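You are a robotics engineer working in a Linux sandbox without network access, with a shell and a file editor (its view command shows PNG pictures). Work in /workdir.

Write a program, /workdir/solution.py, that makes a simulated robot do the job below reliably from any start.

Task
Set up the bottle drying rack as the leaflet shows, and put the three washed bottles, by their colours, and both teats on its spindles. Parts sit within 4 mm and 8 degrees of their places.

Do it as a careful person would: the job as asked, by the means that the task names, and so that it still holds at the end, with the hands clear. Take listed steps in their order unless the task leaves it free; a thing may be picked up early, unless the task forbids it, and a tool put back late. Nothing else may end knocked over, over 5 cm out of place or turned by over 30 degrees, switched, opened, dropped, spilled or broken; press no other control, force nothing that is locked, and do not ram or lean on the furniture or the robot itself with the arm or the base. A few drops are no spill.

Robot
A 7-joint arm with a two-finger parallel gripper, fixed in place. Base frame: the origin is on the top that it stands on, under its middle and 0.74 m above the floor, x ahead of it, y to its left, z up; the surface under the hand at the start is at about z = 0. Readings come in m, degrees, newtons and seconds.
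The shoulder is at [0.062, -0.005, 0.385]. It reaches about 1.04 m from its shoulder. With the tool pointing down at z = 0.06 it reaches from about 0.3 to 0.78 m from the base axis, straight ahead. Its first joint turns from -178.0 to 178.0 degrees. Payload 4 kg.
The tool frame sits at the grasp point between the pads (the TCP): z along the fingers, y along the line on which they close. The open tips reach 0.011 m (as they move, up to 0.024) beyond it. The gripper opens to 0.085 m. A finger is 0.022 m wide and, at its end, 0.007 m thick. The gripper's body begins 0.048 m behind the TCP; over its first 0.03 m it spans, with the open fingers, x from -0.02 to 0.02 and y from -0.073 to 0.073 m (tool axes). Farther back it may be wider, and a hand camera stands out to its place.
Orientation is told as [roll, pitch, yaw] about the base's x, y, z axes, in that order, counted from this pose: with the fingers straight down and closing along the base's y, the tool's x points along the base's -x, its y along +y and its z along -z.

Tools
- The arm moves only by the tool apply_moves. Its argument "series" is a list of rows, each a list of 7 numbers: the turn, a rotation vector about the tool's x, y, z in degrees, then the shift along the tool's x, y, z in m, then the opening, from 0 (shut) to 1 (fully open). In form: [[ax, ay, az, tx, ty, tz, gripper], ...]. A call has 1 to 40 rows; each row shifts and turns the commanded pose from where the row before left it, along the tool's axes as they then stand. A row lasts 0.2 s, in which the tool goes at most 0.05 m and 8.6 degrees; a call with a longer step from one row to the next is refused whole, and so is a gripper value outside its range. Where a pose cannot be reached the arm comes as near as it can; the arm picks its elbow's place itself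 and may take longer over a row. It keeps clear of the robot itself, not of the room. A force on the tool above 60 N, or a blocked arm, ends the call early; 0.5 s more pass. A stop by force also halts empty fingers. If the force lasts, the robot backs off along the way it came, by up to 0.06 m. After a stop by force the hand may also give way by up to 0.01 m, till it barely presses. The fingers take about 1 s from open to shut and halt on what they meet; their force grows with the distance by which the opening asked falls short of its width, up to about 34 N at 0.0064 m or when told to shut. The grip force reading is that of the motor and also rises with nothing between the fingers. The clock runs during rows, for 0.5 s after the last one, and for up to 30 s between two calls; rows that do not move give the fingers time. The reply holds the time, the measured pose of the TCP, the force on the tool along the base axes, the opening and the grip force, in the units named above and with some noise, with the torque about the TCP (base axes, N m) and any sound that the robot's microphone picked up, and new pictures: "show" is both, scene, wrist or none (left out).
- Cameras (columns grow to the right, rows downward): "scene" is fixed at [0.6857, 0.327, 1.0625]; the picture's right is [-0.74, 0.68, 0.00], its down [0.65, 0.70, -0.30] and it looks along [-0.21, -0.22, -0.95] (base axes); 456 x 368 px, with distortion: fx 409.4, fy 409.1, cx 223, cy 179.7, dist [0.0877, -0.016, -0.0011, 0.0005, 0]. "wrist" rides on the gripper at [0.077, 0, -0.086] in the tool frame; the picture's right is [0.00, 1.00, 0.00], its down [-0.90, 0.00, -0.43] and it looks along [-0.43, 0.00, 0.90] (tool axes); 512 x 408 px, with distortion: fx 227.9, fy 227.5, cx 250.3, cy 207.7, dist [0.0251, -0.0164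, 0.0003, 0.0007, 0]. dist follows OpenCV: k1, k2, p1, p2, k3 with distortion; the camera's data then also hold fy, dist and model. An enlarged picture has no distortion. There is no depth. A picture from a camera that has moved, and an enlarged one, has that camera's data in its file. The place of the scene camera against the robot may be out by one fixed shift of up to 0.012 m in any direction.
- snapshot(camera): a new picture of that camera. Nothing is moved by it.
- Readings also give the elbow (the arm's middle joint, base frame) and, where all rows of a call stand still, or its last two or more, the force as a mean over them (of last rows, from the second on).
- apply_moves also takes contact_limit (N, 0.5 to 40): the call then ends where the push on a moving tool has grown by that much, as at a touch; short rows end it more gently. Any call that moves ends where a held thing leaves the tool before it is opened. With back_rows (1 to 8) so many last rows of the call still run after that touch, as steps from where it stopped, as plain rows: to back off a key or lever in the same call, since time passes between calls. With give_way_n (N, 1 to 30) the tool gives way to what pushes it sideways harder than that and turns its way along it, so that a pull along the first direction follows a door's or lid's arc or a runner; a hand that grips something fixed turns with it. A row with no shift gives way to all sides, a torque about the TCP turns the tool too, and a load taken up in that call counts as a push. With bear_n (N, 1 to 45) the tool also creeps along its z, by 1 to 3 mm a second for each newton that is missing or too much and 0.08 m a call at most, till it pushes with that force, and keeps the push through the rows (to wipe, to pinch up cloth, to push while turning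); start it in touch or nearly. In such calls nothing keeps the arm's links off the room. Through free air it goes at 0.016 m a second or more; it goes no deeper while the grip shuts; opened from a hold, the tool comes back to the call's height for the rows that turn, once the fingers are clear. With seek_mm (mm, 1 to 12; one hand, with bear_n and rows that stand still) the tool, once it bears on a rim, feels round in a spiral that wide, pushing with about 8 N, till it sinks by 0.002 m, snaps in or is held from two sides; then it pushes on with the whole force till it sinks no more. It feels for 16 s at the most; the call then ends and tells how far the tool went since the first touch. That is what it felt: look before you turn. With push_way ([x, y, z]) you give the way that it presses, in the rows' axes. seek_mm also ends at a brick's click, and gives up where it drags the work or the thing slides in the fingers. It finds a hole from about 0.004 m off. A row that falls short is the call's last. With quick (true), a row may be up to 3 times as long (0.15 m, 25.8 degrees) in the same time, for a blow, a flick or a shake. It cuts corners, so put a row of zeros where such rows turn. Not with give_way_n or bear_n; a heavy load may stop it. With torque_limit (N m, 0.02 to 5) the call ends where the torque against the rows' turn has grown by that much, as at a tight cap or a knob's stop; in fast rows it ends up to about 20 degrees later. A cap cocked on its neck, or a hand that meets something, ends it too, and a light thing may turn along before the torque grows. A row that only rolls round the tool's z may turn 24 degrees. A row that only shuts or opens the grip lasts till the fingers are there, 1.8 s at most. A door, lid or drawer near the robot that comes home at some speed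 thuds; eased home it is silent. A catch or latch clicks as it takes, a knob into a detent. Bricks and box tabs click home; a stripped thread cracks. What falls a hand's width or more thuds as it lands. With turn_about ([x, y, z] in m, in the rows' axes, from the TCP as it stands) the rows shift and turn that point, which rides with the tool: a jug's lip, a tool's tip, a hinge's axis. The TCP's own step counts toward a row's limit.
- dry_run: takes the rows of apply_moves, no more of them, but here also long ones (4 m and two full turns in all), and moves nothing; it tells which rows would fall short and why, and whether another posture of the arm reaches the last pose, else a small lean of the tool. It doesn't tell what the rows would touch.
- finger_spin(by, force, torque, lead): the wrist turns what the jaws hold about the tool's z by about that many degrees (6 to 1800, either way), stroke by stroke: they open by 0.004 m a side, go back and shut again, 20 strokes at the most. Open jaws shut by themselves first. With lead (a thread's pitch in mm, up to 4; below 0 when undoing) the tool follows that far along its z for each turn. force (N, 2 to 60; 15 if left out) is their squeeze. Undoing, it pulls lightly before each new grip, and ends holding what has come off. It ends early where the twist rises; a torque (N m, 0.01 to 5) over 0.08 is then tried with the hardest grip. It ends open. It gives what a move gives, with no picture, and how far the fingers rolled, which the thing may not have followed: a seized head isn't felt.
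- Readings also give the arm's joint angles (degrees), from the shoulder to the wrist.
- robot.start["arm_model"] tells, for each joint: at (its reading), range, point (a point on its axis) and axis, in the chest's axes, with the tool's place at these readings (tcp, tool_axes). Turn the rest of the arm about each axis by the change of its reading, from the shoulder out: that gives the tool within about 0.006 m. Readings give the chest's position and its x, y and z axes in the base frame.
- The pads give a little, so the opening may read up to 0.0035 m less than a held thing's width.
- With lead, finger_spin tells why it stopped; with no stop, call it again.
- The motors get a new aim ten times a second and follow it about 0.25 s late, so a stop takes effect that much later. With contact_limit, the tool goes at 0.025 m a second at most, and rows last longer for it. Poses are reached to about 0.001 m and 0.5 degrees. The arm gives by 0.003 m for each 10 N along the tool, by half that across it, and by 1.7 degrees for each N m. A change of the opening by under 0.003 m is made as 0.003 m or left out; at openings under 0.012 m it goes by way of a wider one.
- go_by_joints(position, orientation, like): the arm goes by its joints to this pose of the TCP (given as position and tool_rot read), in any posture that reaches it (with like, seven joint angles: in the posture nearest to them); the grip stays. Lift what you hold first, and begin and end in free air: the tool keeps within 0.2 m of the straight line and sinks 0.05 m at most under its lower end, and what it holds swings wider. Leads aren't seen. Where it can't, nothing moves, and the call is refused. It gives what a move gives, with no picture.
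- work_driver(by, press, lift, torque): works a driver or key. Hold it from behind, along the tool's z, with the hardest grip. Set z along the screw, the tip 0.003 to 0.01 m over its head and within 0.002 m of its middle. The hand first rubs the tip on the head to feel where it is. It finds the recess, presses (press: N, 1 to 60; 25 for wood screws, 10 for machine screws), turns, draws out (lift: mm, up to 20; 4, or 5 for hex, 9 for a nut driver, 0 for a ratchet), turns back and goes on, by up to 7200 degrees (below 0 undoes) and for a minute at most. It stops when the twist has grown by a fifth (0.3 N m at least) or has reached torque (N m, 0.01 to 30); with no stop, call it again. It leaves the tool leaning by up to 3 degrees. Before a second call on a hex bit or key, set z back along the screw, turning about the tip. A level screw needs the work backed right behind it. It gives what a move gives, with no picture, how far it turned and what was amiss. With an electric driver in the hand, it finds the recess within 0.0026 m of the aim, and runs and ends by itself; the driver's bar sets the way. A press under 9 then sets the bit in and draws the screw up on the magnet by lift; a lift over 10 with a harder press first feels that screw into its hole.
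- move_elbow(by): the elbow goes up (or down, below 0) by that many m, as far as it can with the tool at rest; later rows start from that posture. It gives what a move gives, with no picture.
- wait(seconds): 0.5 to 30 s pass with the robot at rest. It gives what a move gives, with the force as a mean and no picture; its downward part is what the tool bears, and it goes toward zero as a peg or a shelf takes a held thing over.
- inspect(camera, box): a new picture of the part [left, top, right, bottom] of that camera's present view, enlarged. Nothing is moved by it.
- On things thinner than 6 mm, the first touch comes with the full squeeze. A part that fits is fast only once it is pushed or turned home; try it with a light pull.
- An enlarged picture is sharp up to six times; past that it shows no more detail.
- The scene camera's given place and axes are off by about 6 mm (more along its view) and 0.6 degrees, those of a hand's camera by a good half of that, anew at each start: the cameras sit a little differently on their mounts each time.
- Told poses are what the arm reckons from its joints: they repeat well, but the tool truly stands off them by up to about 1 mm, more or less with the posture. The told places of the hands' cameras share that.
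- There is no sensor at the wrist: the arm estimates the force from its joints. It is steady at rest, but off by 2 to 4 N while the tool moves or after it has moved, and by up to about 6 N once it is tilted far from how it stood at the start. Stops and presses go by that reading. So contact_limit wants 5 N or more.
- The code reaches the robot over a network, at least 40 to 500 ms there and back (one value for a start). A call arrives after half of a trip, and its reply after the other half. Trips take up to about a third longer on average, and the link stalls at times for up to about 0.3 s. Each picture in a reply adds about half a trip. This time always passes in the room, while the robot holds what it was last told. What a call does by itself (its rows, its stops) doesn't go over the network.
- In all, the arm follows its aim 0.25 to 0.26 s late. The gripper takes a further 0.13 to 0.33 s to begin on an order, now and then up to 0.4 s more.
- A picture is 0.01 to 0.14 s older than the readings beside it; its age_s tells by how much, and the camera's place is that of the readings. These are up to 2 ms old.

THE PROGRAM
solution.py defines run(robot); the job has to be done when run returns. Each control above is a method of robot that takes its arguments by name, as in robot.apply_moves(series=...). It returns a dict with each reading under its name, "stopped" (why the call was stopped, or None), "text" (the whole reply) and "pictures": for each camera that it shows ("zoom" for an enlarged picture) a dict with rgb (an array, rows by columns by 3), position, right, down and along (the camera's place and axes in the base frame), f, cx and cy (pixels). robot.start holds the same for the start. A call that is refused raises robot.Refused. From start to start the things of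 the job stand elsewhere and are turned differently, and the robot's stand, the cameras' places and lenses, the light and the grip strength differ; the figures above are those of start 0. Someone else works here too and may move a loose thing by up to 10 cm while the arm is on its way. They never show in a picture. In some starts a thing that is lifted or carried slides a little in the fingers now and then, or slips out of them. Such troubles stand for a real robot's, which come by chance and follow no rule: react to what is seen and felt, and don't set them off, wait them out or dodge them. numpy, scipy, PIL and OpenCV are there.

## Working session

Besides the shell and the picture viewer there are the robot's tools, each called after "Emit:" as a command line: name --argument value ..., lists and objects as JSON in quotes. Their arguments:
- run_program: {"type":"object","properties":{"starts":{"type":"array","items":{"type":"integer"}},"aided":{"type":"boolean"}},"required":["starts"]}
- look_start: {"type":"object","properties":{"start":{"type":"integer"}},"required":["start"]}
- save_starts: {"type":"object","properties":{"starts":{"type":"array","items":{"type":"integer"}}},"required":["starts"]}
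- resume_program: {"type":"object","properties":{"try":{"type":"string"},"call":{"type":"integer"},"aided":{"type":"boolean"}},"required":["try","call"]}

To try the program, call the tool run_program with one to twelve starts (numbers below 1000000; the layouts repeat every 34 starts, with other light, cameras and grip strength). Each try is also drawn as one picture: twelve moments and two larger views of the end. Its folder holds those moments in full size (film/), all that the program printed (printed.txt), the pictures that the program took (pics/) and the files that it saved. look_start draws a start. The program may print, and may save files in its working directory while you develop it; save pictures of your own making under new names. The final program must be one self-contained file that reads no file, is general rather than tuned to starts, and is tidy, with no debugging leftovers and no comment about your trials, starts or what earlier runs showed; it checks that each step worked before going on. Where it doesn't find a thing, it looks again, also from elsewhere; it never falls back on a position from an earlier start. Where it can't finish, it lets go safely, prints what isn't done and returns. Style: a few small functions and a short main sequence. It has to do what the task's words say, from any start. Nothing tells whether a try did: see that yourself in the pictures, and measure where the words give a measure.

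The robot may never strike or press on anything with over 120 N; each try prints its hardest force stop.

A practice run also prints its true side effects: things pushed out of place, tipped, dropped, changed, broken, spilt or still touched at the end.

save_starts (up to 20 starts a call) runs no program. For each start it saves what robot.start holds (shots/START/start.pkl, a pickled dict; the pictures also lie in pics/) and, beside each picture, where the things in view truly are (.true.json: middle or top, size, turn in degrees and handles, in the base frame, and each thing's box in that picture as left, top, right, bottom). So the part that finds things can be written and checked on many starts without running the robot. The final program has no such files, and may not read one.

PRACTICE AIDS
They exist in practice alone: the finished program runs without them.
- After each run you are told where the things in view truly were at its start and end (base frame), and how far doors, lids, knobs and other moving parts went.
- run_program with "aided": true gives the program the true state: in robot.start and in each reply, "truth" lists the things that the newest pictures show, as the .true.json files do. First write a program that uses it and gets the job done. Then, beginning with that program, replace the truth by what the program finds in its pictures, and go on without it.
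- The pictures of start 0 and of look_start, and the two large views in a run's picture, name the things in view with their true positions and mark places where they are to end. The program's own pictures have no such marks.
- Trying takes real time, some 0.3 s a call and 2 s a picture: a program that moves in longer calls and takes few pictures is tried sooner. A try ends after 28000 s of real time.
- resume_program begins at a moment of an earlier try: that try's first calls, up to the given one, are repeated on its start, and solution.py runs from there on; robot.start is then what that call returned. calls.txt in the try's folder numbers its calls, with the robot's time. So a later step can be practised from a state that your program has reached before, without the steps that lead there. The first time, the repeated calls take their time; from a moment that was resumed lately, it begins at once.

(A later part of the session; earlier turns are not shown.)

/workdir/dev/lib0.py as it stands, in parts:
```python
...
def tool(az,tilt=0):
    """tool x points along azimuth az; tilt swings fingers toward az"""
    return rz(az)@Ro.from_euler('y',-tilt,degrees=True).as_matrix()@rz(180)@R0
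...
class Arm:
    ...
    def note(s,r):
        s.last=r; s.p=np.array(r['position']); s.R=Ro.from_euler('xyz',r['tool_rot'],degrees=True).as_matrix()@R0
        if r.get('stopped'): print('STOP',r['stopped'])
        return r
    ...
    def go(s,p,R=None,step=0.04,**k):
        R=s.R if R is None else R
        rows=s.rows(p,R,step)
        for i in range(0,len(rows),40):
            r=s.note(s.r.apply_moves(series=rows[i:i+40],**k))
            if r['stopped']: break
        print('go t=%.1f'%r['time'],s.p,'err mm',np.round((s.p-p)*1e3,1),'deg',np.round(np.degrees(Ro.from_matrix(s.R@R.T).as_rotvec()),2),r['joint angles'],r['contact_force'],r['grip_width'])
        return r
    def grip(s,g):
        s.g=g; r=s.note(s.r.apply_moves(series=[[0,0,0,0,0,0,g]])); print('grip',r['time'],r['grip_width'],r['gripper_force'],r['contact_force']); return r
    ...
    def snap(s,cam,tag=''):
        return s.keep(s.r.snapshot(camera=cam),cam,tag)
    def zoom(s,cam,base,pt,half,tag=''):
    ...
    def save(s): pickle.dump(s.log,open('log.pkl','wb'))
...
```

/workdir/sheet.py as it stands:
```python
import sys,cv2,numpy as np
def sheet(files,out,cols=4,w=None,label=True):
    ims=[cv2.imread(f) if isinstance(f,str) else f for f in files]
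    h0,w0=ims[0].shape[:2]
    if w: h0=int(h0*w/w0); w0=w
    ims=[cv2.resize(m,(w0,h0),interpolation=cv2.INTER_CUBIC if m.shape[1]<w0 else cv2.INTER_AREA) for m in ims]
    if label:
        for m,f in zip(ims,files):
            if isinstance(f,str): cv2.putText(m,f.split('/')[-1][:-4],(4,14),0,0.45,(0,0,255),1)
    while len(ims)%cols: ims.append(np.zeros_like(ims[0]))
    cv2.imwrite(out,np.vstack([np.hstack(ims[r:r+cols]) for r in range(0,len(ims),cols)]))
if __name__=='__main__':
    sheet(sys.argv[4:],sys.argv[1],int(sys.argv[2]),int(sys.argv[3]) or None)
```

View /workdir/v/s.png

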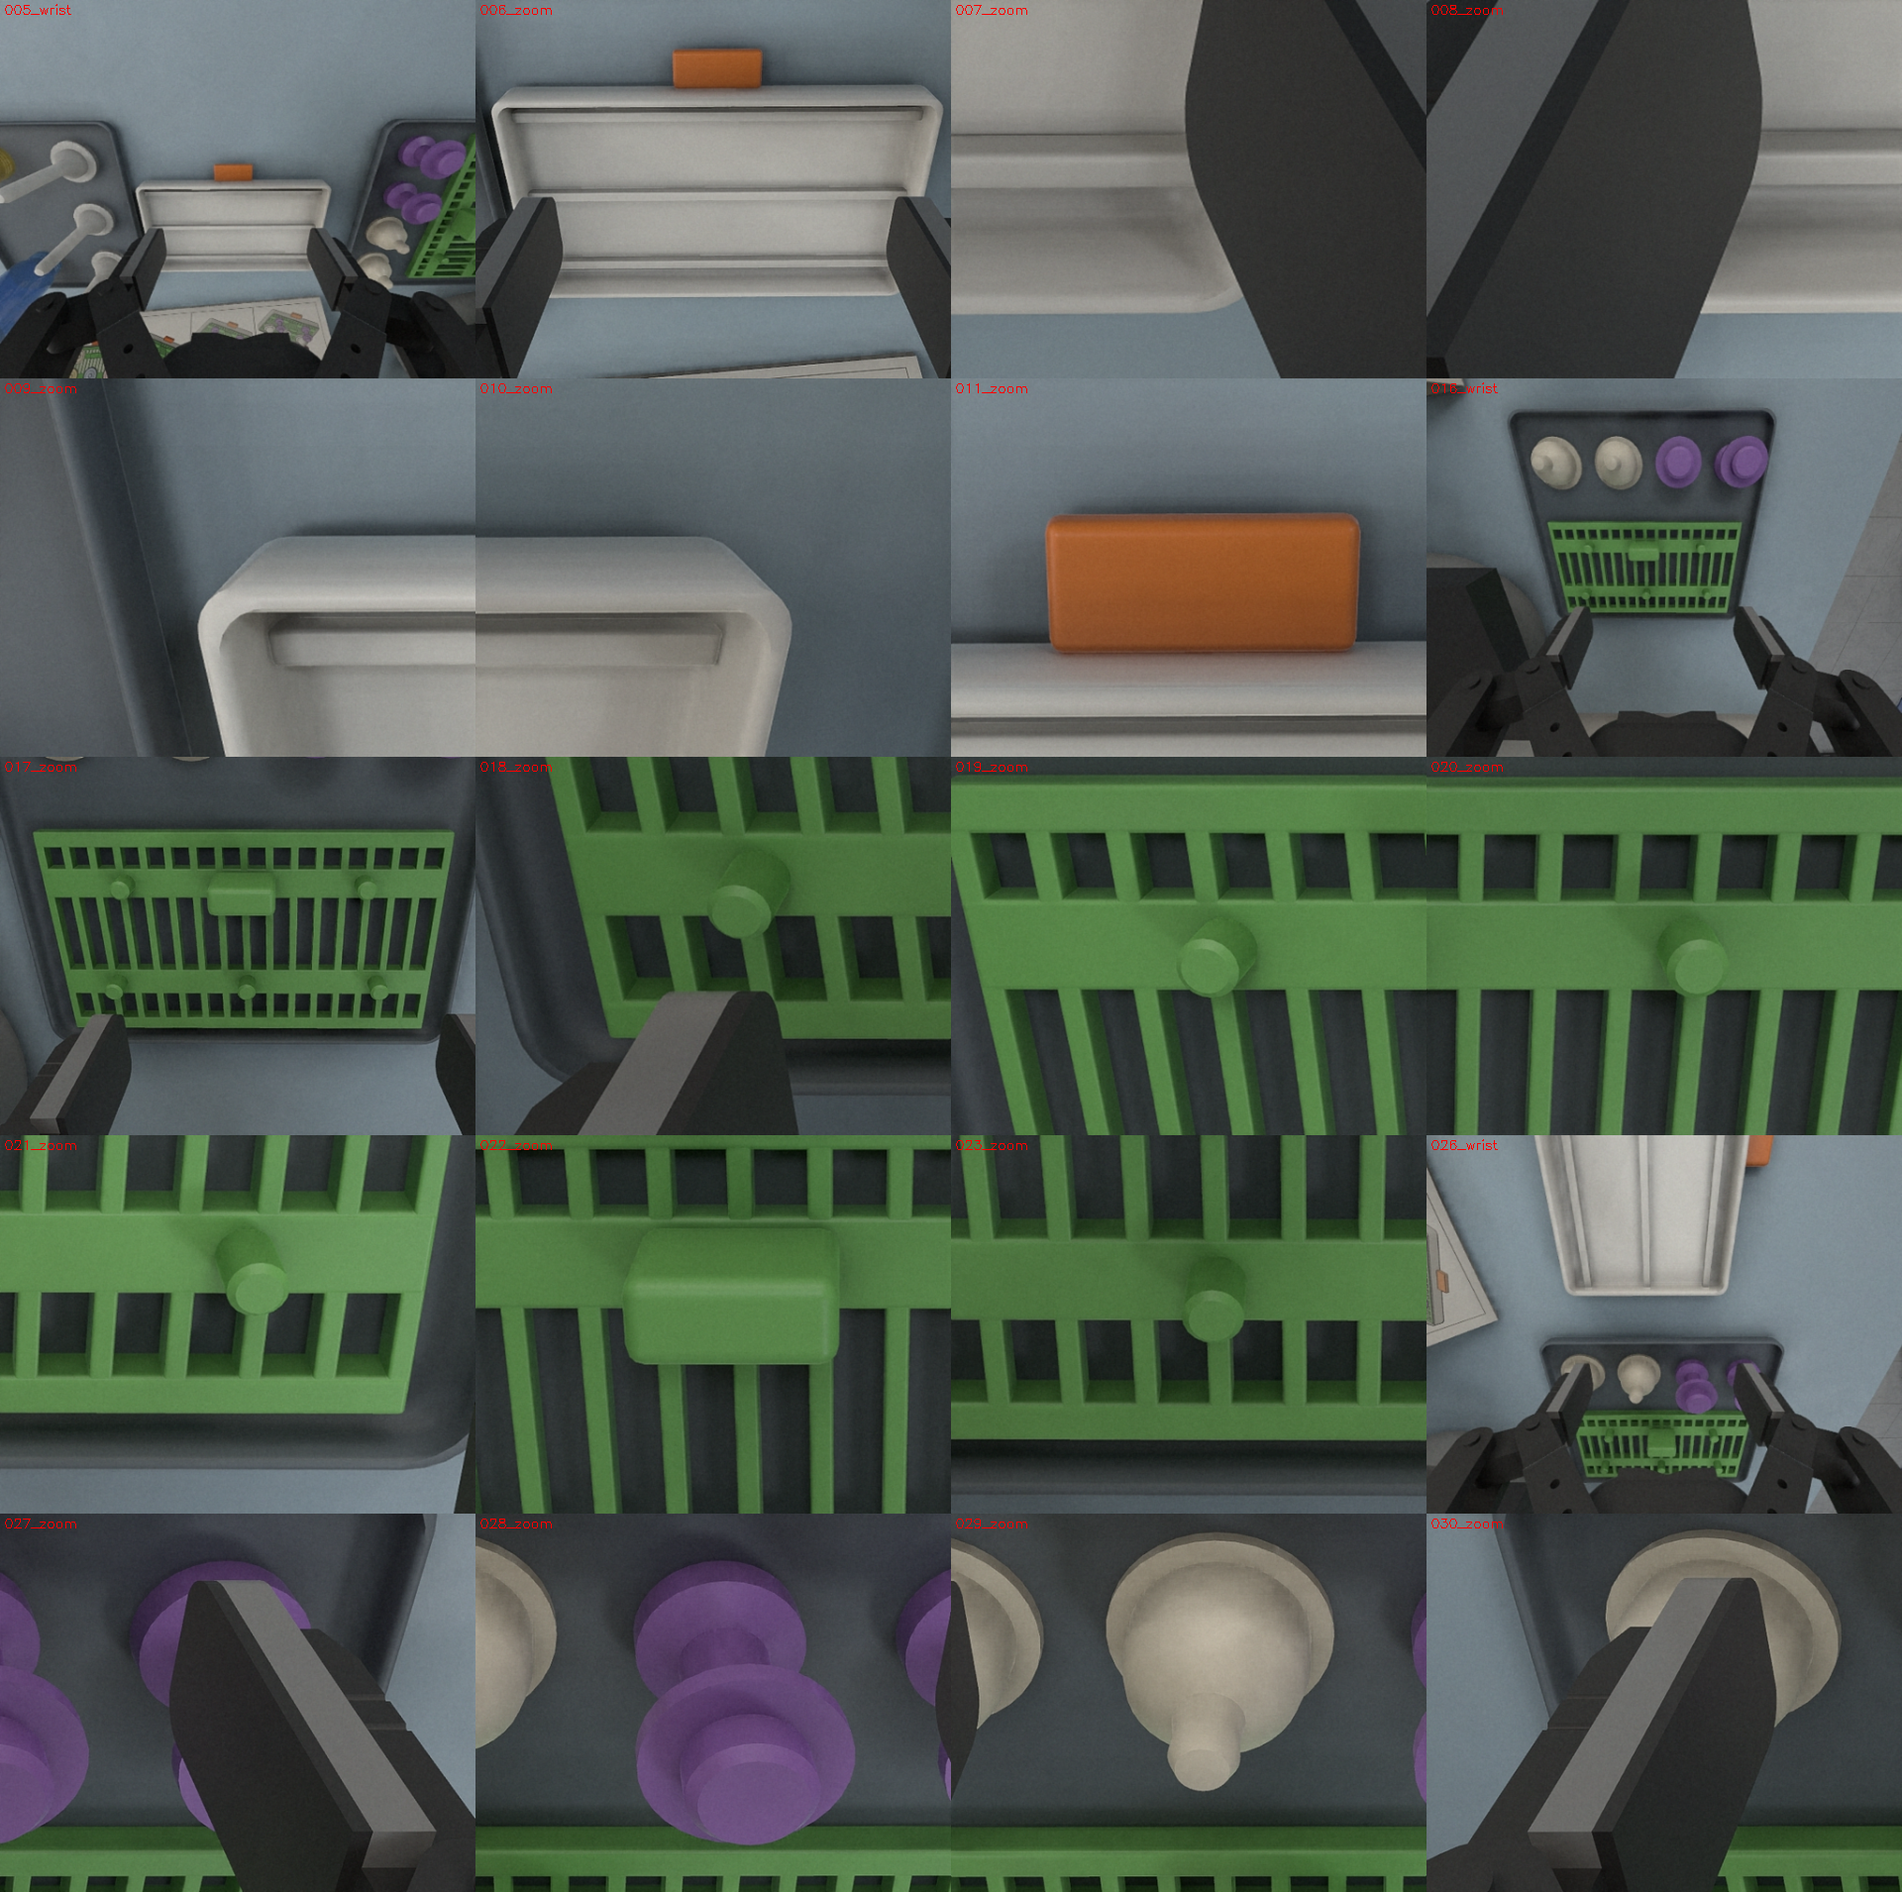

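```bash
cd /workdir; cat > dev/x2.py <<'EOF'
def show(a,p,az,g0,zc,half,tag):
    p=np.array(p); up=np.array([p[0],p[1],0.22])
    a.g=g0; a.go(up,tool(az)); a.go(p+[0,0,0.03]); a.go(p,step=0.015); a.go(p); a.grip(0)
    a.go(up,step=0.02); a.snap('wrist',tag); a.zoom('wrist',None,a.p+[0,0,-zc],half,tag)
    S=np.array([0.57,-0.42,0.66])
    a.go([0.45,-0.33,0.3],tool(-36)); a.go([0.55,-0.4,0.5],tool(-36,60)); a.go(S,tool(-36,90)); a.go(S,tool(-36,90))
    a.zoom('scene',None,a.p+a.R[:,2]*zc,half,tag+'side')
    S=np.array([0.55,-0.4,0.75])
    a.go(S,tool(-36,150)); a.zoom('scene',None,a.p+a.R[:,2]*(zc+half*0.5),half*0.8,tag+'bottom')
    a.go(S,tool(-36,175)); a.zoom('scene',None,a.p+a.R[:,2]*(zc+half*0.5),half*0.8,tag+'bottom')
    a.go([0.55,-0.4,0.5],tool(-36,60)); a.go([0.45,-0.33,0.3],tool(-36)); a.go(up,tool(az)); a.go(p+[0,0,0.02]); a.go(p+[0,0,0.001],step=0.01); a.grip(g0); a.go(up)
def run(robot):
    a=Arm(robot)
    a.go([0.407,-0.28,0.3],tool(180))
    a.go([0.407,-0.28,0.3],tool(-90))
    show(a,[0.584,-0.336,0.085],-90,0.5,0.035,0.06,'tall')
    show(a,[0.205,-0.346,0.048],-90,0.6,0.02,0.035,'purple')
    show(a,[0.205,-0.236,0.045],-90,0.6,0.02,0.035,'teat')
    show(a,[0.677,-0.336,0.095],-90,1,0.035,0.065,'bottle')
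    a.save()
EOF
cat dev/lib0.py dev/x2.py > solution.py
```

```text
(no output)
```

Emit:
run_program --starts '[4]' --aided true

```text
start 4: the program ran to its end; ended at 155 s after 98 calls; force stops 0; side effects: none; picture: runs/006_start4/film.png
truly, at the start (base frame, m): white drip base middle [0.407, -0.258, 0.013], turned 0.0 degrees; green rack grate middle [0.089, -0.26, 0.022], turned 90.0 degrees; tall white spindle middle [0.584, -0.336, 0.051], turned 0.0 degrees; tall white spindle middle [0.584, -0.26, 0.051], turned 0.0 degrees; tall white spindle middle [0.584, -0.184, 0.051], turned 0.0 degrees; short purple spindle middle [0.205, -0.346, 0.028], turned 0.0 degrees; short purple spindle middle [0.205, -0.292, 0.028], turned 0.0 degrees; washed pink bottle middle [0.775, -0.376, 0.054], turned 114.0 degrees; washed blue bottle middle [0.677, -0.184, 0.058], turned 0.0 degrees; washed yellow bottle middle [0.677, -0.336, 0.058], turned 0.0 degrees; washed silicone teat middle [0.205, -0.236, 0.025], turned 0.0 degrees; washed silicone teat middle [0.205, -0.176, 0.025], turned 0.0 degrees; grate tray middle [0.133, -0.26, 0.007], turned 0.0 degrees
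truly, at the end (base frame, m): white drip base middle [0.407, -0.258, 0.013], turned 0.0 degrees; green rack grate middle [0.089, -0.26, 0.022], turned 90.0 degrees; tall white spindle middle [0.583, -0.336, 0.051], turned 0.0 degrees; tall white spindle middle [0.584, -0.26, 0.051], turned 0.0 degrees; tall white spindle middle [0.584, -0.184, 0.051], turned 0.0 degrees; short purple spindle middle [0.205, -0.346, 0.028], turned 0.0 degrees; short purple spindle middle [0.205, -0.292, 0.028], turned 0.0 degrees; washed pink bottle middle [0.775, -0.376, 0.054], turned 114.0 degrees; washed blue bottle middle [0.677, -0.184, 0.058], turned 0.0 degrees; washed yellow bottle middle [0.675, -0.337, 0.058], turned 0.0 degrees; washed silicone teat middle [0.204, -0.236, 0.025], turned 0.0 degrees; washed silicone teat middle [0.205, -0.176, 0.025], turned 0.0 degrees; washed bottle tray middle [0.632, -0.26, 0.007], turned 0.0 degrees; bottle rack leaflet middle [0.465, 0.014, 0.133], turned 7.0 degrees
t=120.5 [ 0.6774 -0.3364  0.1269] err mm [ 0.4 -0.4  1.9] deg [ 0.  -0.1 -0. ] [-24.2, 71.9, 18.4, 33.6, -18.0, 76.2, -55.3] [0.1, 0.2, 0.2] 0.0853
go t=121.7 [ 0.6764 -0.3367  0.0939] err mm [-0.6 -0.7 -1.1] deg [-0.1  0.2  0. ] [-24.1, 74.1, 18.2, 34.7, -18.2, 73.0, -55.1] [-0.6, -1.4, 2.0] 0.0853
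go t=122.6 [ 0.6771 -0.3359  0.0949] err mm [ 0.1  0.1 -0.1] deg [0. 0. 0.] [-24.0, 74.1, 18.2, 34.6, -18.2, 73.1, -55.2] [-0.3, -1.3, 0.5] 0.0853
grip 124.6 0.0519 24.6 [-0.3, -1.3, 0.8]
go t=126.7 [ 0.6767 -0.3357  0.2197] err mm [-0.3  0.3 -0.3] deg [0. 0. 0.] [-25.0, 67.5, 18.6, 26.0, -17.1, 87.8, -56.9] [-0.2, -0.4, 0.3] 0.0519
go t=130.1 [ 0.4504 -0.329   0.3   ] err mm [0.4 1.  0. ] deg [ 0.01  0.36 -0.1 ] [-35.3, 32.4, 8.0, 82.2, -4.4, 65.9, 7.7] [-1.6, 1.9, -0.1] 0.0519
go t=132.5 [ 0.5498 -0.3997  0.5   ] err mm [-0.2  0.3  0. ] deg [-0.22 -0.21 -0.09] [-54.4, 12.4, -15.3, 105.2, -25.9, 3.1, 30.4] [1.8, -2.7, 1.8] 0.0519
go t=134.2 [ 0.5696 -0.4206  0.6601] err mm [-0.4 -0.6  0.1] deg [-0.   0.   0.1] [-83.9, 15.7, -51.0, 105.4, -4.7, -25.8, 16.3] [0.4, -3.3, 1.5] 0.0519
go t=135.1 [ 0.5702 -0.4198  0.6605] err mm [0.2 0.2 0.5] deg [-0.  0. -0.] [-83.5, 15.6, -50.8, 105.3, -5.0, -25.7, 16.5] [0.8, -3.3, 2.0] 0.0519
go t=137.6 [ 0.5497 -0.3996  0.7494] err mm [-0.3  0.4 -0.6] deg [ 0.09 -0.31 -0.15] [-66.9, 48.2, -44.5, 97.0, 26.1, -101.0, 24.1] [2.6, -2.8, 7.9] 0.0519
go t=139.3 [ 0.5505 -0.4     0.75  ] err mm [0.5 0.  0. ] deg [-0.15  0.48  0.14] [-57.8, 62.7, -40.9, 68.4, 39.1, -112.1, 20.5] [2.9, -4.9, 4.6] 0.0519
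go t=143.6 [ 0.5506 -0.3991  0.5007] err mm [0.6 0.9 0.7] deg [ 0.28 -0.21  0.11] [-53.8, 12.3, -14.4, 104.9, -29.4, 3.8, 33.6] [1.2, -2.5, -0.7] 0.0519
go t=146.0 [ 0.449  -0.3304  0.299 ] err mm [-1.  -0.4 -1. ] deg [-0.08  0.06 -0.3 ] [-34.2, 32.3, 10.2, 82.8, -5.9, 65.4, 8.9] [-2.0, -0.2, -0.9] 0.0519
go t=149.0 [ 0.677  -0.3358  0.2207] err mm [0.  0.2 0.7] deg [-0.   0.2  0.2] [-24.7, 67.7, 20.7, 25.5, -19.0, 88.4, -56.3] [-1.1, 0.7, -1.5] 0.0519
go t=150.4 [ 0.6775 -0.3355  0.1146] err mm [ 0.5  0.5 -0.4] deg [ 0.  -0.1  0.1] [-23.7, 72.7, 19.7, 34.1, -19.4, 75.1, -54.8] [-0.3, -1.9, 0.2] 0.0519
go t=151.5 [ 0.6763 -0.3372  0.0955] err mm [-0.7 -1.2 -0.5] deg [-0.   0.1 -0.1] [-23.8, 74.1, 19.6, 34.7, -19.6, 73.3, -54.5] [-2.4, -1.4, -0.6] 0.0519
grip 153.0 0.0847 0.1 [-2.5, -1.7, 0.6]
go t=154.4 [ 0.6766 -0.3355  0.2199] err mm [-0.4  0.5 -0.1] deg [0. 0. 0.] [-24.7, 67.6, 20.0, 25.9, -18.3, 88.0, -56.5] [-1.5, -0.4, 0.1] 0.0847
```

```bash
cd /workdir; grep grip runs/006_start4/printed.txt; python3 sheet.py v/s.png 4 480 $(ls runs/006_start4/pics/*zoom.png)
```

```text
grip 13.4 0.0119 25.7 [-1.0, -2.0, -1.2]
grip 39.8 0.0429 0.0 [-0.7, -2.1, 0.9]
grip 49.4 0.0377 25.6 [-0.5, 0.8, 0.7]
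grip 77.8 0.0513 0.0 [1.4, -0.9, 1.2]
grip 86.2 0.0241 25.9 [-1.5, -1.5, -0.3]
grip 113.3 0.0513 0.1 [-1.0, -1.4, 0.2]
grip 124.6 0.0519 24.6 [-0.3, -1.3, 0.8]
grip 153.0 0.0847 0.1 [-2.5, -1.7, 0.6]
```

View /workdir/v/s.png

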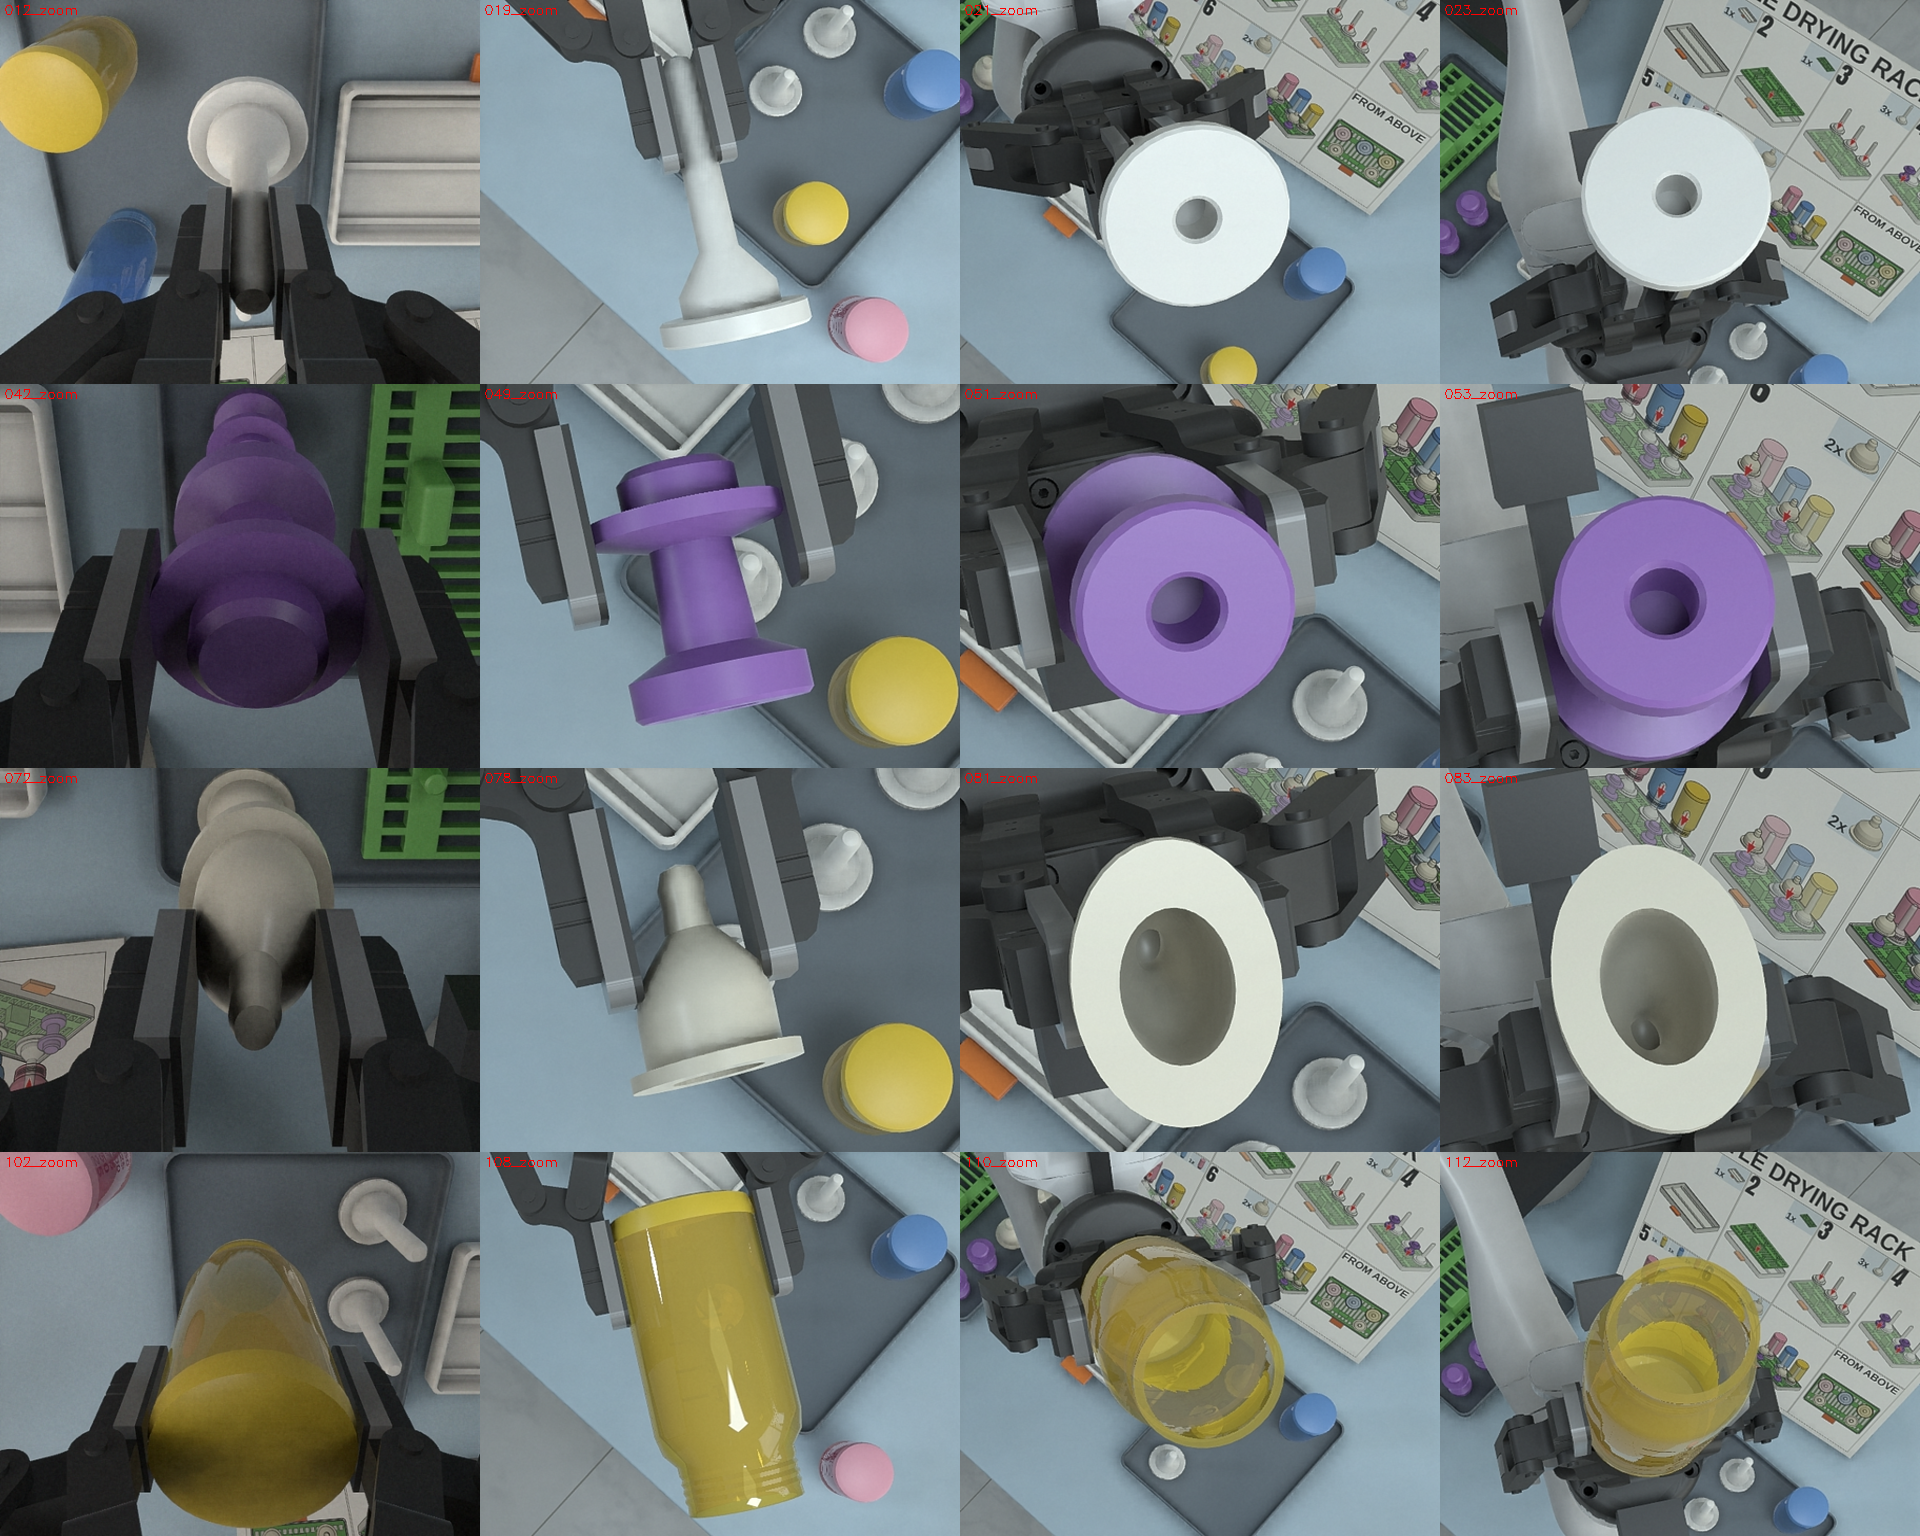

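```bash
cd /workdir; cat > dev/meas.py <<'EOF'
import pickle,cv2,numpy as np
np.set_printoptions(precision=4,suppress=True,linewidth=200)
def proj(p,X):
    d=X-p['position']; z=d@p['along']
    return np.stack([p['cx']+p['f']*(d@p['right'])/z,p['cy']+p['f']*(d@p['down'])/z],-1)
def rect(p,o,ex,ey,ra,rb,res):
    a=np.arange(ra[0],ra[1],res);b=np.arange(rb[1],rb[0],-res)
    X=np.array(o)+a[None,:,None]*np.array(ex)+b[:,None,None]*np.array(ey)
    uv=proj(p,X).astype('f4')
    im=cv2.remap(p['rgb'][...,::-1],uv[...,0],uv[...,1],cv2.INTER_CUBIC).copy()
    for t in np.arange(np.ceil(ra[0]*100)*10,ra[1]*1000,10):
        x=int(round((t/1000-ra[0])/res)); cv2.line(im,(x,0),(x,10),(0,0,255),1); cv2.putText(im,'%d'%t,(x-8,22),0,0.35,(0,0,255),1)
    for t in np.arange(np.ceil(rb[0]*100)*10,rb[1]*1000,10):
        y=int(round((rb[1]-t/1000)/res)); cv2.line(im,(0,y),(10,y),(0,0,255),1); cv2.putText(im,'%d'%t,(12,y+4),0,0.35,(0,0,255),1)
    return im
if __name__=='__main__':
    L=pickle.load(open('runs/006_start4/log.pkl','rb'))
    ims=[]
    for e in L:
        if e['tag'].endswith('side'):
            im=rect(e['pic'],e['p'],e['R'][:,1],-e['R'][:,2],(-.045,.045),(-.105,.035),0.0002); ims.append(im)
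    cv2.imwrite('v/s.png',np.hstack(ims))
    L=pickle.load(open('runs/005_start4/log.pkl','rb'))
    e=[e for e in L if e['tag']=='grate'][1]
    a=rect(e['pic'],[0.089,-0.26,0.012],[0,1,0],[-1,0,0],(-.12,.12),(-.075,.075),0.00025)
    e=[e for e in L if e['tag']=='base'][1]
    b=rect(e['pic'],[0.407,-0.258,0.025],[1,0,0],[0,1,0],(-.12,.12),(-.075,.075),0.00025)
    cv2.imwrite('v/s2.png',np.hstack([a,b]))
EOF
python3 dev/meas.py; python3 -c "
import json,glob,collections
c=collections.Counter()
for f in glob.glob('shots/*/pics/*scene.true.json'):
    for x in json.load(open(f))['things']: c[(x['name'],tuple(x['size']),tuple(x['foot_top_z']))]+=1
for k in sorted(c): print(k,c[k])"
```

```text
('bottle rack leaflet', (0.42, 0.193, 0.265), (0.0, 0.265)) 27
('grate tray', (0.23, 0.24, 0.014), (0.0, 0.014)) 16
('green rack grate', (0.21, 0.12, 0.036), (0.004, 0.04)) 34
('short purple spindle', (0.038, 0.037, 0.048), (0.004, 0.052)) 68
('tall white spindle', (0.048, 0.046, 0.094), (0.004, 0.098)) 102
('washed blue bottle', (0.052, 0.052, 0.108), (0.0, 0.108)) 7
('washed blue bottle', (0.052, 0.052, 0.108), (0.004, 0.112)) 27
('washed bottle tray', (0.2, 0.24, 0.014), (0.0, 0.014)) 21
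('washed pink bottle', (0.052, 0.052, 0.108), (0.0, 0.108)) 20
('washed pink bottle', (0.052, 0.052, 0.108), (0.004, 0.112)) 14
('washed silicone teat', (0.046, 0.046, 0.041), (0.004, 0.045)) 68
('washed yellow bottle', (0.052, 0.052, 0.108), (0.0, 0.108)) 16
('washed yellow bottle', (0.052, 0.052, 0.108), (0.004, 0.112)) 18
('white drip base', (0.22, 0.15, 0.025), (0.0, 0.025)) 34
```

View /workdir/v/s.png

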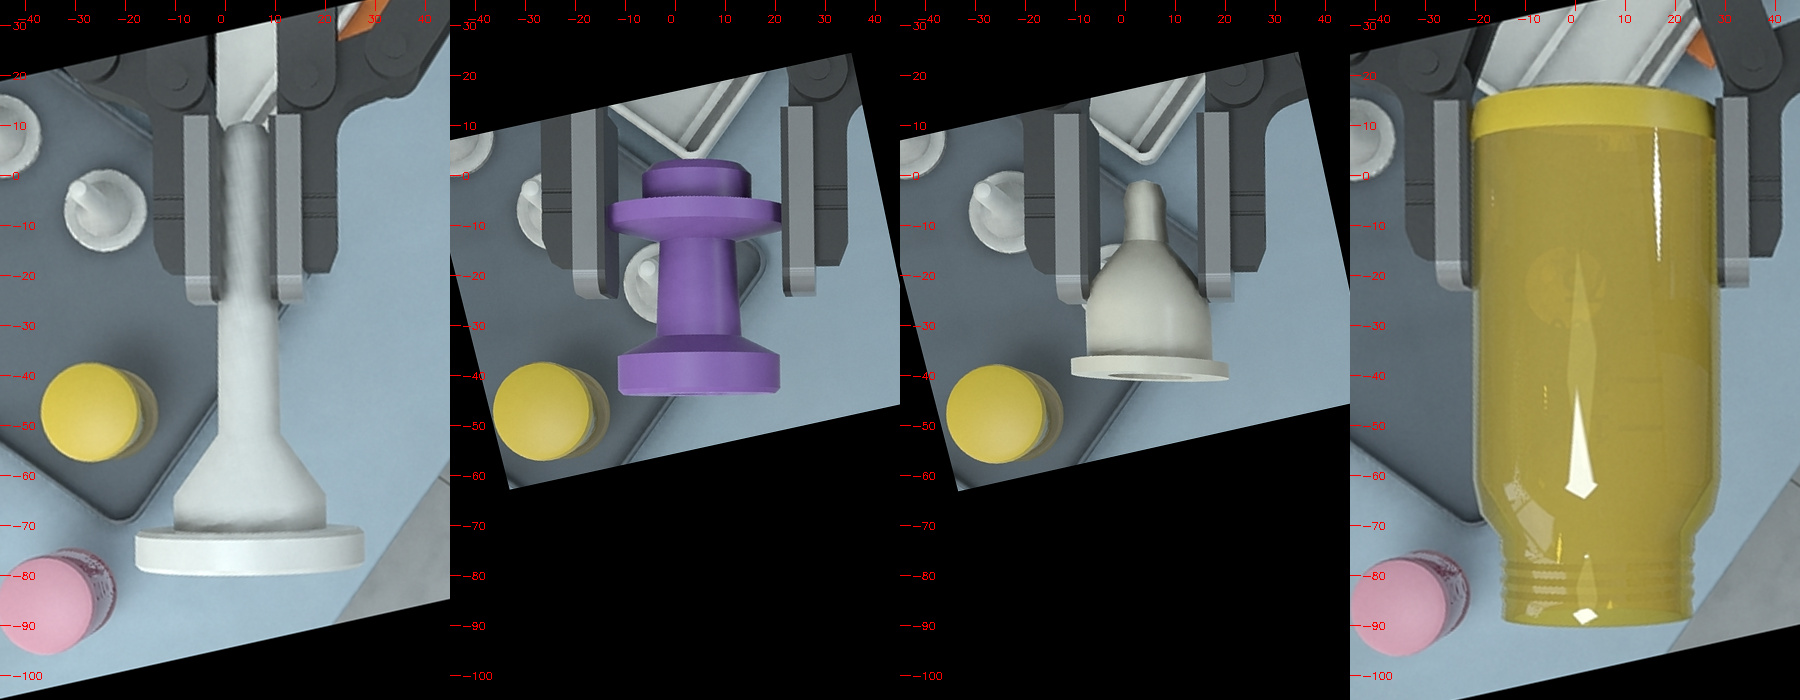

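View /workdir/v/s2.png

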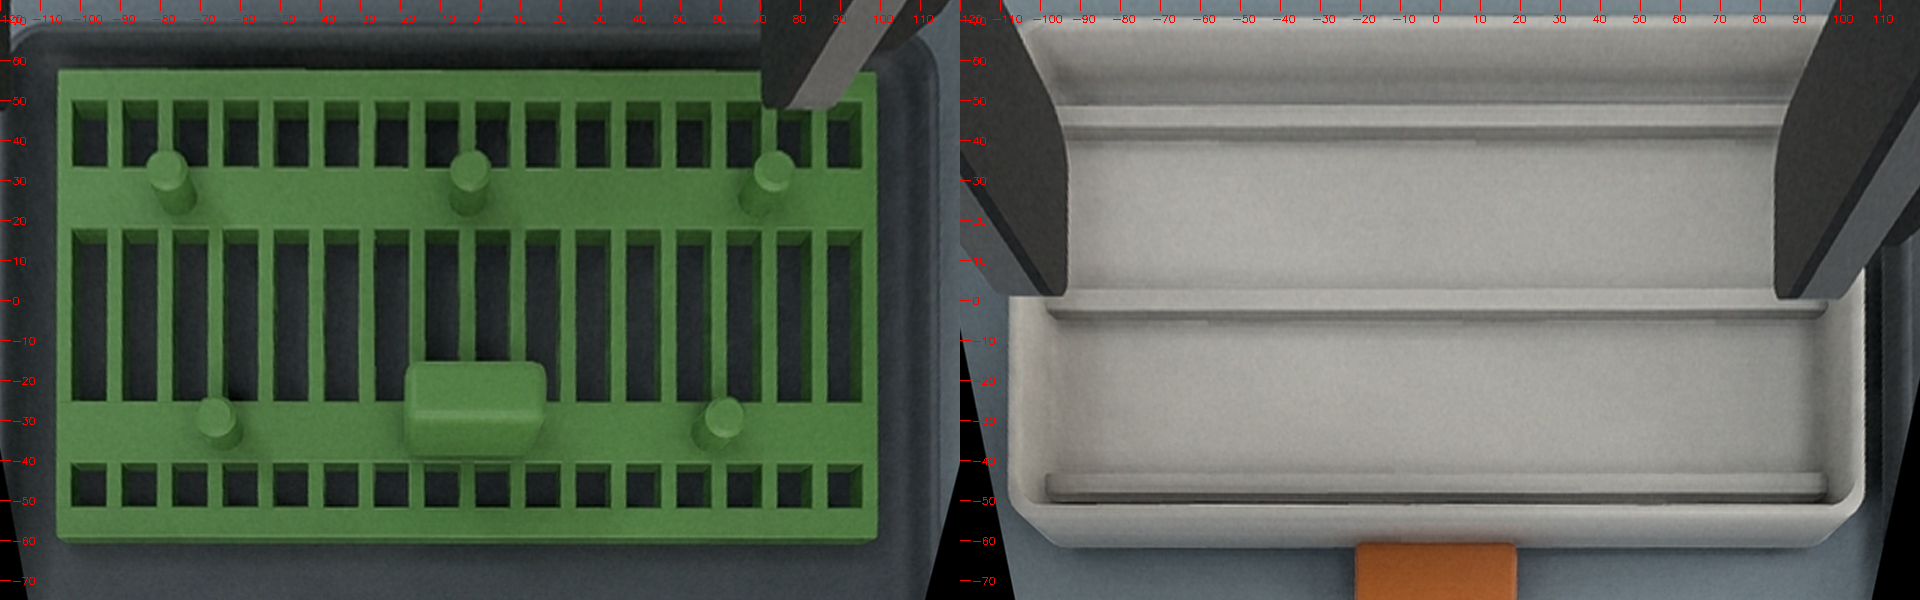

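```bash
cd /workdir; cat > dev/x3.py <<'EOF'
def exact(a,p,R=None,n=2):
    for i in range(n): r=a.go(p,R)
    return r
def look(a,robot):
    r=robot.snapshot(camera='scene'); t=r['truth']; t=t['things'] if isinstance(t,dict) else t
    for x in t:
        if 'tray' not in x['name'] and 'leaflet' not in x['name'] and abs(x['centre'][0]-0.407)<0.13: print('   ',x['name'],x['centre'],x['yaw'],x['tilt'],x['foot_top_z'])
def carry(a,robot,p,az,g0,g1,q,az2,tag,h=0.16,lim=12):
    print('==',tag)
    p=np.array(p);q=np.array(q)
    a.g=g0; a.go([*p[:2],max(h,a.p[2])],tool(az)); a.go(p+[0,0,0.03]); exact(a,p); a.grip(g1)
    a.go([*p[:2],h]); a.go([*q[:2],h],tool(az2)); exact(a,q+[0,0,0.022],tool(az2))
    a.snap('wrist',tag); a.zoom('wrist',None,q*[1,1,0]+[0,0,0.04],0.05,tag)
    r=a.go(q-[0,0,0.004],step=0.003,contact_limit=lim); print(r['text'][:600] if tag in('grate','tall0') else '')
    r=a.note(robot.wait(seconds=0.5)); print('force',r['contact_force'],a.p)
    a.grip(g0); a.go([*q[:2],h])
def run(robot):
    a=Arm(robot)
    a.go([0.407,-0.28,0.3],tool(180))
    a.go([0.407,-0.28,0.3],tool(-90))
    for i in range(3):
        for s in (1,-1):
            r=robot.apply_moves(series=[[0,0,0,s*0.03,s*0.02,s*0.03,1]]*3); print(r['position'],r['tool_rot'])
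            if i==0:
                r=robot.apply_moves(series=[[0,0,0,0,0,0,1]]*2); print(' still',r['position'],r['tool_rot'])
    a.note(r)
    B=np.array([0.407,-0.258+0.010,0])
    carry(a,robot,[0.089+0.033,-0.26,0.040],-90,0.45,0,B+[0,-0.033,0.048],-179.9,'grate',h=0.11); look(a,robot)
    a.go(B+[0,-0.03,0.2],tool(-90)); a.zoom('wrist',None,B+[0,0,0.02],0.1,'seated')
    for i,(y,u) in enumerate(((-0.336,-0.075),(-0.26,0),(-0.184,0.075))):
        carry(a,robot,[0.584,y,0.090],-90,0.45,0,B+[u,0.027,0.090+0.016],-90,'tall%d'%i,h=0.21)
    look(a,robot)
    for i,(y,u) in enumerate(((-0.346,0.064),(-0.292,-0.064))):
        carry(a,robot,[0.205,y,0.050],0,0.65,0,B+[u,-0.033,0.050+0.016],-90,'purple%d'%i,h=0.16)
    look(a,robot)
    a.save()
EOF
cat dev/lib0.py dev/x3.py > solution.py
```

```text
(no output)
```

Emit:
run_program --starts '[4]' --aided true

```text
start 4: the program ran to its end; ended at 151 s after 105 calls; force stops 0; side effects: none; picture: runs/007_start4/film.png
truly, at the start (base frame, m): white drip base middle [0.407, -0.258, 0.013], turned 0.0 degrees; green rack grate middle [0.089, -0.26, 0.022], turned 90.0 degrees; tall white spindle middle [0.584, -0.336, 0.051], turned 0.0 degrees; tall white spindle middle [0.584, -0.26, 0.051], turned 0.0 degrees; tall white spindle middle [0.584, -0.184, 0.051], turned 0.0 degrees; short purple spindle middle [0.205, -0.346, 0.028], turned 0.0 degrees; short purple spindle middle [0.205, -0.292, 0.028], turned 0.0 degrees; washed pink bottle middle [0.775, -0.376, 0.054], turned 114.0 degrees; washed blue bottle middle [0.677, -0.184, 0.058], turned 0.0 degrees; washed yellow bottle middle [0.677, -0.336, 0.058], turned 0.0 degrees; washed silicone teat middle [0.205,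 -0.236, 0.025], turned 0.0 degrees; washed silicone teat middle [0.205, -0.176, 0.025], turned 0.0 degrees; grate tray middle [0.133, -0.26, 0.007], turned 0.0 degrees
truly, at the end (base frame, m): white drip base middle [0.406, -0.258, 0.013], turned 0.0 degrees; green rack grate middle [0.405, -0.247, 0.031], turned 0.0 degrees; tall white spindle middle [0.331, -0.22, 0.068], turned 0.0 degrees; tall white spindle middle [0.405, -0.221, 0.068], turned 0.0 degrees; tall white spindle middle [0.479, -0.221, 0.068], turned 0.0 degrees; short purple spindle middle [0.467, -0.281, 0.045], turned -90.0 degrees; short purple spindle middle [0.343, -0.28, 0.045], turned -91.0 degrees; washed pink bottle middle [0.775, -0.376, 0.054], turned 114.0 degrees; washed blue bottle middle [0.677, -0.184, 0.058], turned 0.0 degrees; washed yellow bottle middle [0.677, -0.336, 0.058], turned 0.0 degrees; washed silicone teat middle [0.205, -0.236, 0.025], turned 0.0 degrees; washed silicone teat middle [0.205, -0.176, 0.025], turned 0.0 degrees; grate tray middle [0.133, -0.26, 0.007], turned 0.0 degrees; bottle rack leaflet middle [0.465, 0.014, 0.133], turned 7.0 degrees; washed bottle tray middle [0.632, -0.26, 0.007], turned 0.0 degrees
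, -0.3, -1.3] [ 0.4713 -0.2811  0.073 ]
grip 127.2 0.0557 0.1 [1.9, -0.4, -1.1]
go t=128.7 [ 0.471  -0.2807  0.1601] err mm [0.  0.3 0.1] deg [0.3 0.1 0.1] [-25.2, 42.4, 14.6, 94.7, -13.6, 44.8, -44.3] [-1.6, -1.4, -0.1] 0.0557
== purple1
go t=131.8 [ 0.2042 -0.2932  0.1598] err mm [-0.8 -1.2 -0.3] deg [ 0.1 -0.2  0.1] [-73.9, 28.9, -12.8, 127.4, 14.2, 24.8, 49.9] [0.1, 0.4, 0.7] 0.0557
go t=132.9 [ 0.2056 -0.2924  0.0796] err mm [ 0.6 -0.4 -0.4] deg [0.1 0.  0. ] [-67.5, 41.8, -4.8, 129.5, 18.4, 9.3, 45.8] [1.4, -0.6, -0.2] 0.0557
go t=133.8 [ 0.2043 -0.2924  0.0505] err mm [-0.7 -0.4  0.5] deg [-0.1 -0.  -0.1] [-65.7, 46.7, -2.0, 129.6, 19.1, 3.9, 45.3] [0.6, 0.0, 1.0] 0.0557
go t=134.7 [ 0.2055 -0.2922  0.0506] err mm [ 0.5 -0.2  0.6] deg [-0.1  0.  -0. ] [-65.4, 46.7, -2.0, 129.6, 19.0, 3.9, 45.1] [-0.1, 0.0, -0.1] 0.0557
grip 136.1 0.0368 25.6 [-0.1, 0.2, 0.4]
go t=137.5 [ 0.2055 -0.2915  0.1595] err mm [ 0.5  0.5 -0.5] deg [-0.1  0.  -0. ] [-74.0, 29.0, -13.3, 127.7, 15.0, 24.6, 48.7] [-0.1, -0.2, -0.8] 0.0368
go t=140.6 [ 0.3431 -0.2801  0.1589] err mm [ 0.1  0.9 -1.1] deg [0.1 0.  0.3] [-34.9, 33.9, 14.0, 114.9, -14.5, 33.0, -30.8] [-0.1, 0.5, 0.8] 0.0368
go t=141.7 [ 0.343  -0.2815  0.0881] err mm [ 0.  -0.5  0.1] deg [-0.1  0.  -0.1] [-38.1, 43.3, 9.8, 116.5, -18.3, 21.6, -27.8] [-1.8, 0.5, 0.6] 0.0368
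go t=142.6 [ 0.343  -0.2813  0.0891] err mm [ 0.  -0.3  1.1] deg [-0.1  0.  -0.1] [-38.0, 43.1, 9.8, 116.6, -18.3, 21.6, -27.8] [0.1, -1.2, -0.6] 0.0368
STOP stopped in row 10: the force on the tool changed by as much as was asked; the commanded pose now lies on the row's line, as far along as the tool got
go t=145.9 [ 0.3434 -0.2811  0.0677] err mm [ 0.4 -0.1  5.7] deg [-0.  -0.3  0.1] [-39.3, 46.1, 8.1, 116.7, -19.2, 18.2, -26.8] [-2.1, 0.2, 2.0] 0.0368

force [1.2, 0.6, 0.8] [ 0.3434 -0.2815  0.0678]
grip 148.5 0.0557 0.1 [0.0, -4.0, -0.4]
go t=150.6 [ 0.3427 -0.2809  0.1591] err mm [-0.3  0.1 -0.9] deg [0. 0. 0.] [-34.2, 33.8, 14.9, 115.1, -15.2, 32.9, -30.5] [-0.2, -0.7, -0.5] 0.0557
    white drip base [0.406, -0.258, 0.013] 0.0 0 [0.0, 0.025]
    green rack grate [0.405, -0.247, 0.031] 0.0 0 [0.013, 0.049]
    tall white spindle [0.331, -0.22, 0.068] 0.0 0 [0.021, 0.115]
    tall white spindle [0.405, -0.221, 0.068] 0.0 0 [0.021, 0.115]
    tall white spindle [0.479, -0.221, 0.068] 0.0 0 [0.021, 0.115]
    short purple spindle [0.467, -0.281, 0.045] -90.0 0 [0.021, 0.069]
    short purple spindle [0.343, -0.28, 0.045] -91.0 0 [0.021, 0.069]
```

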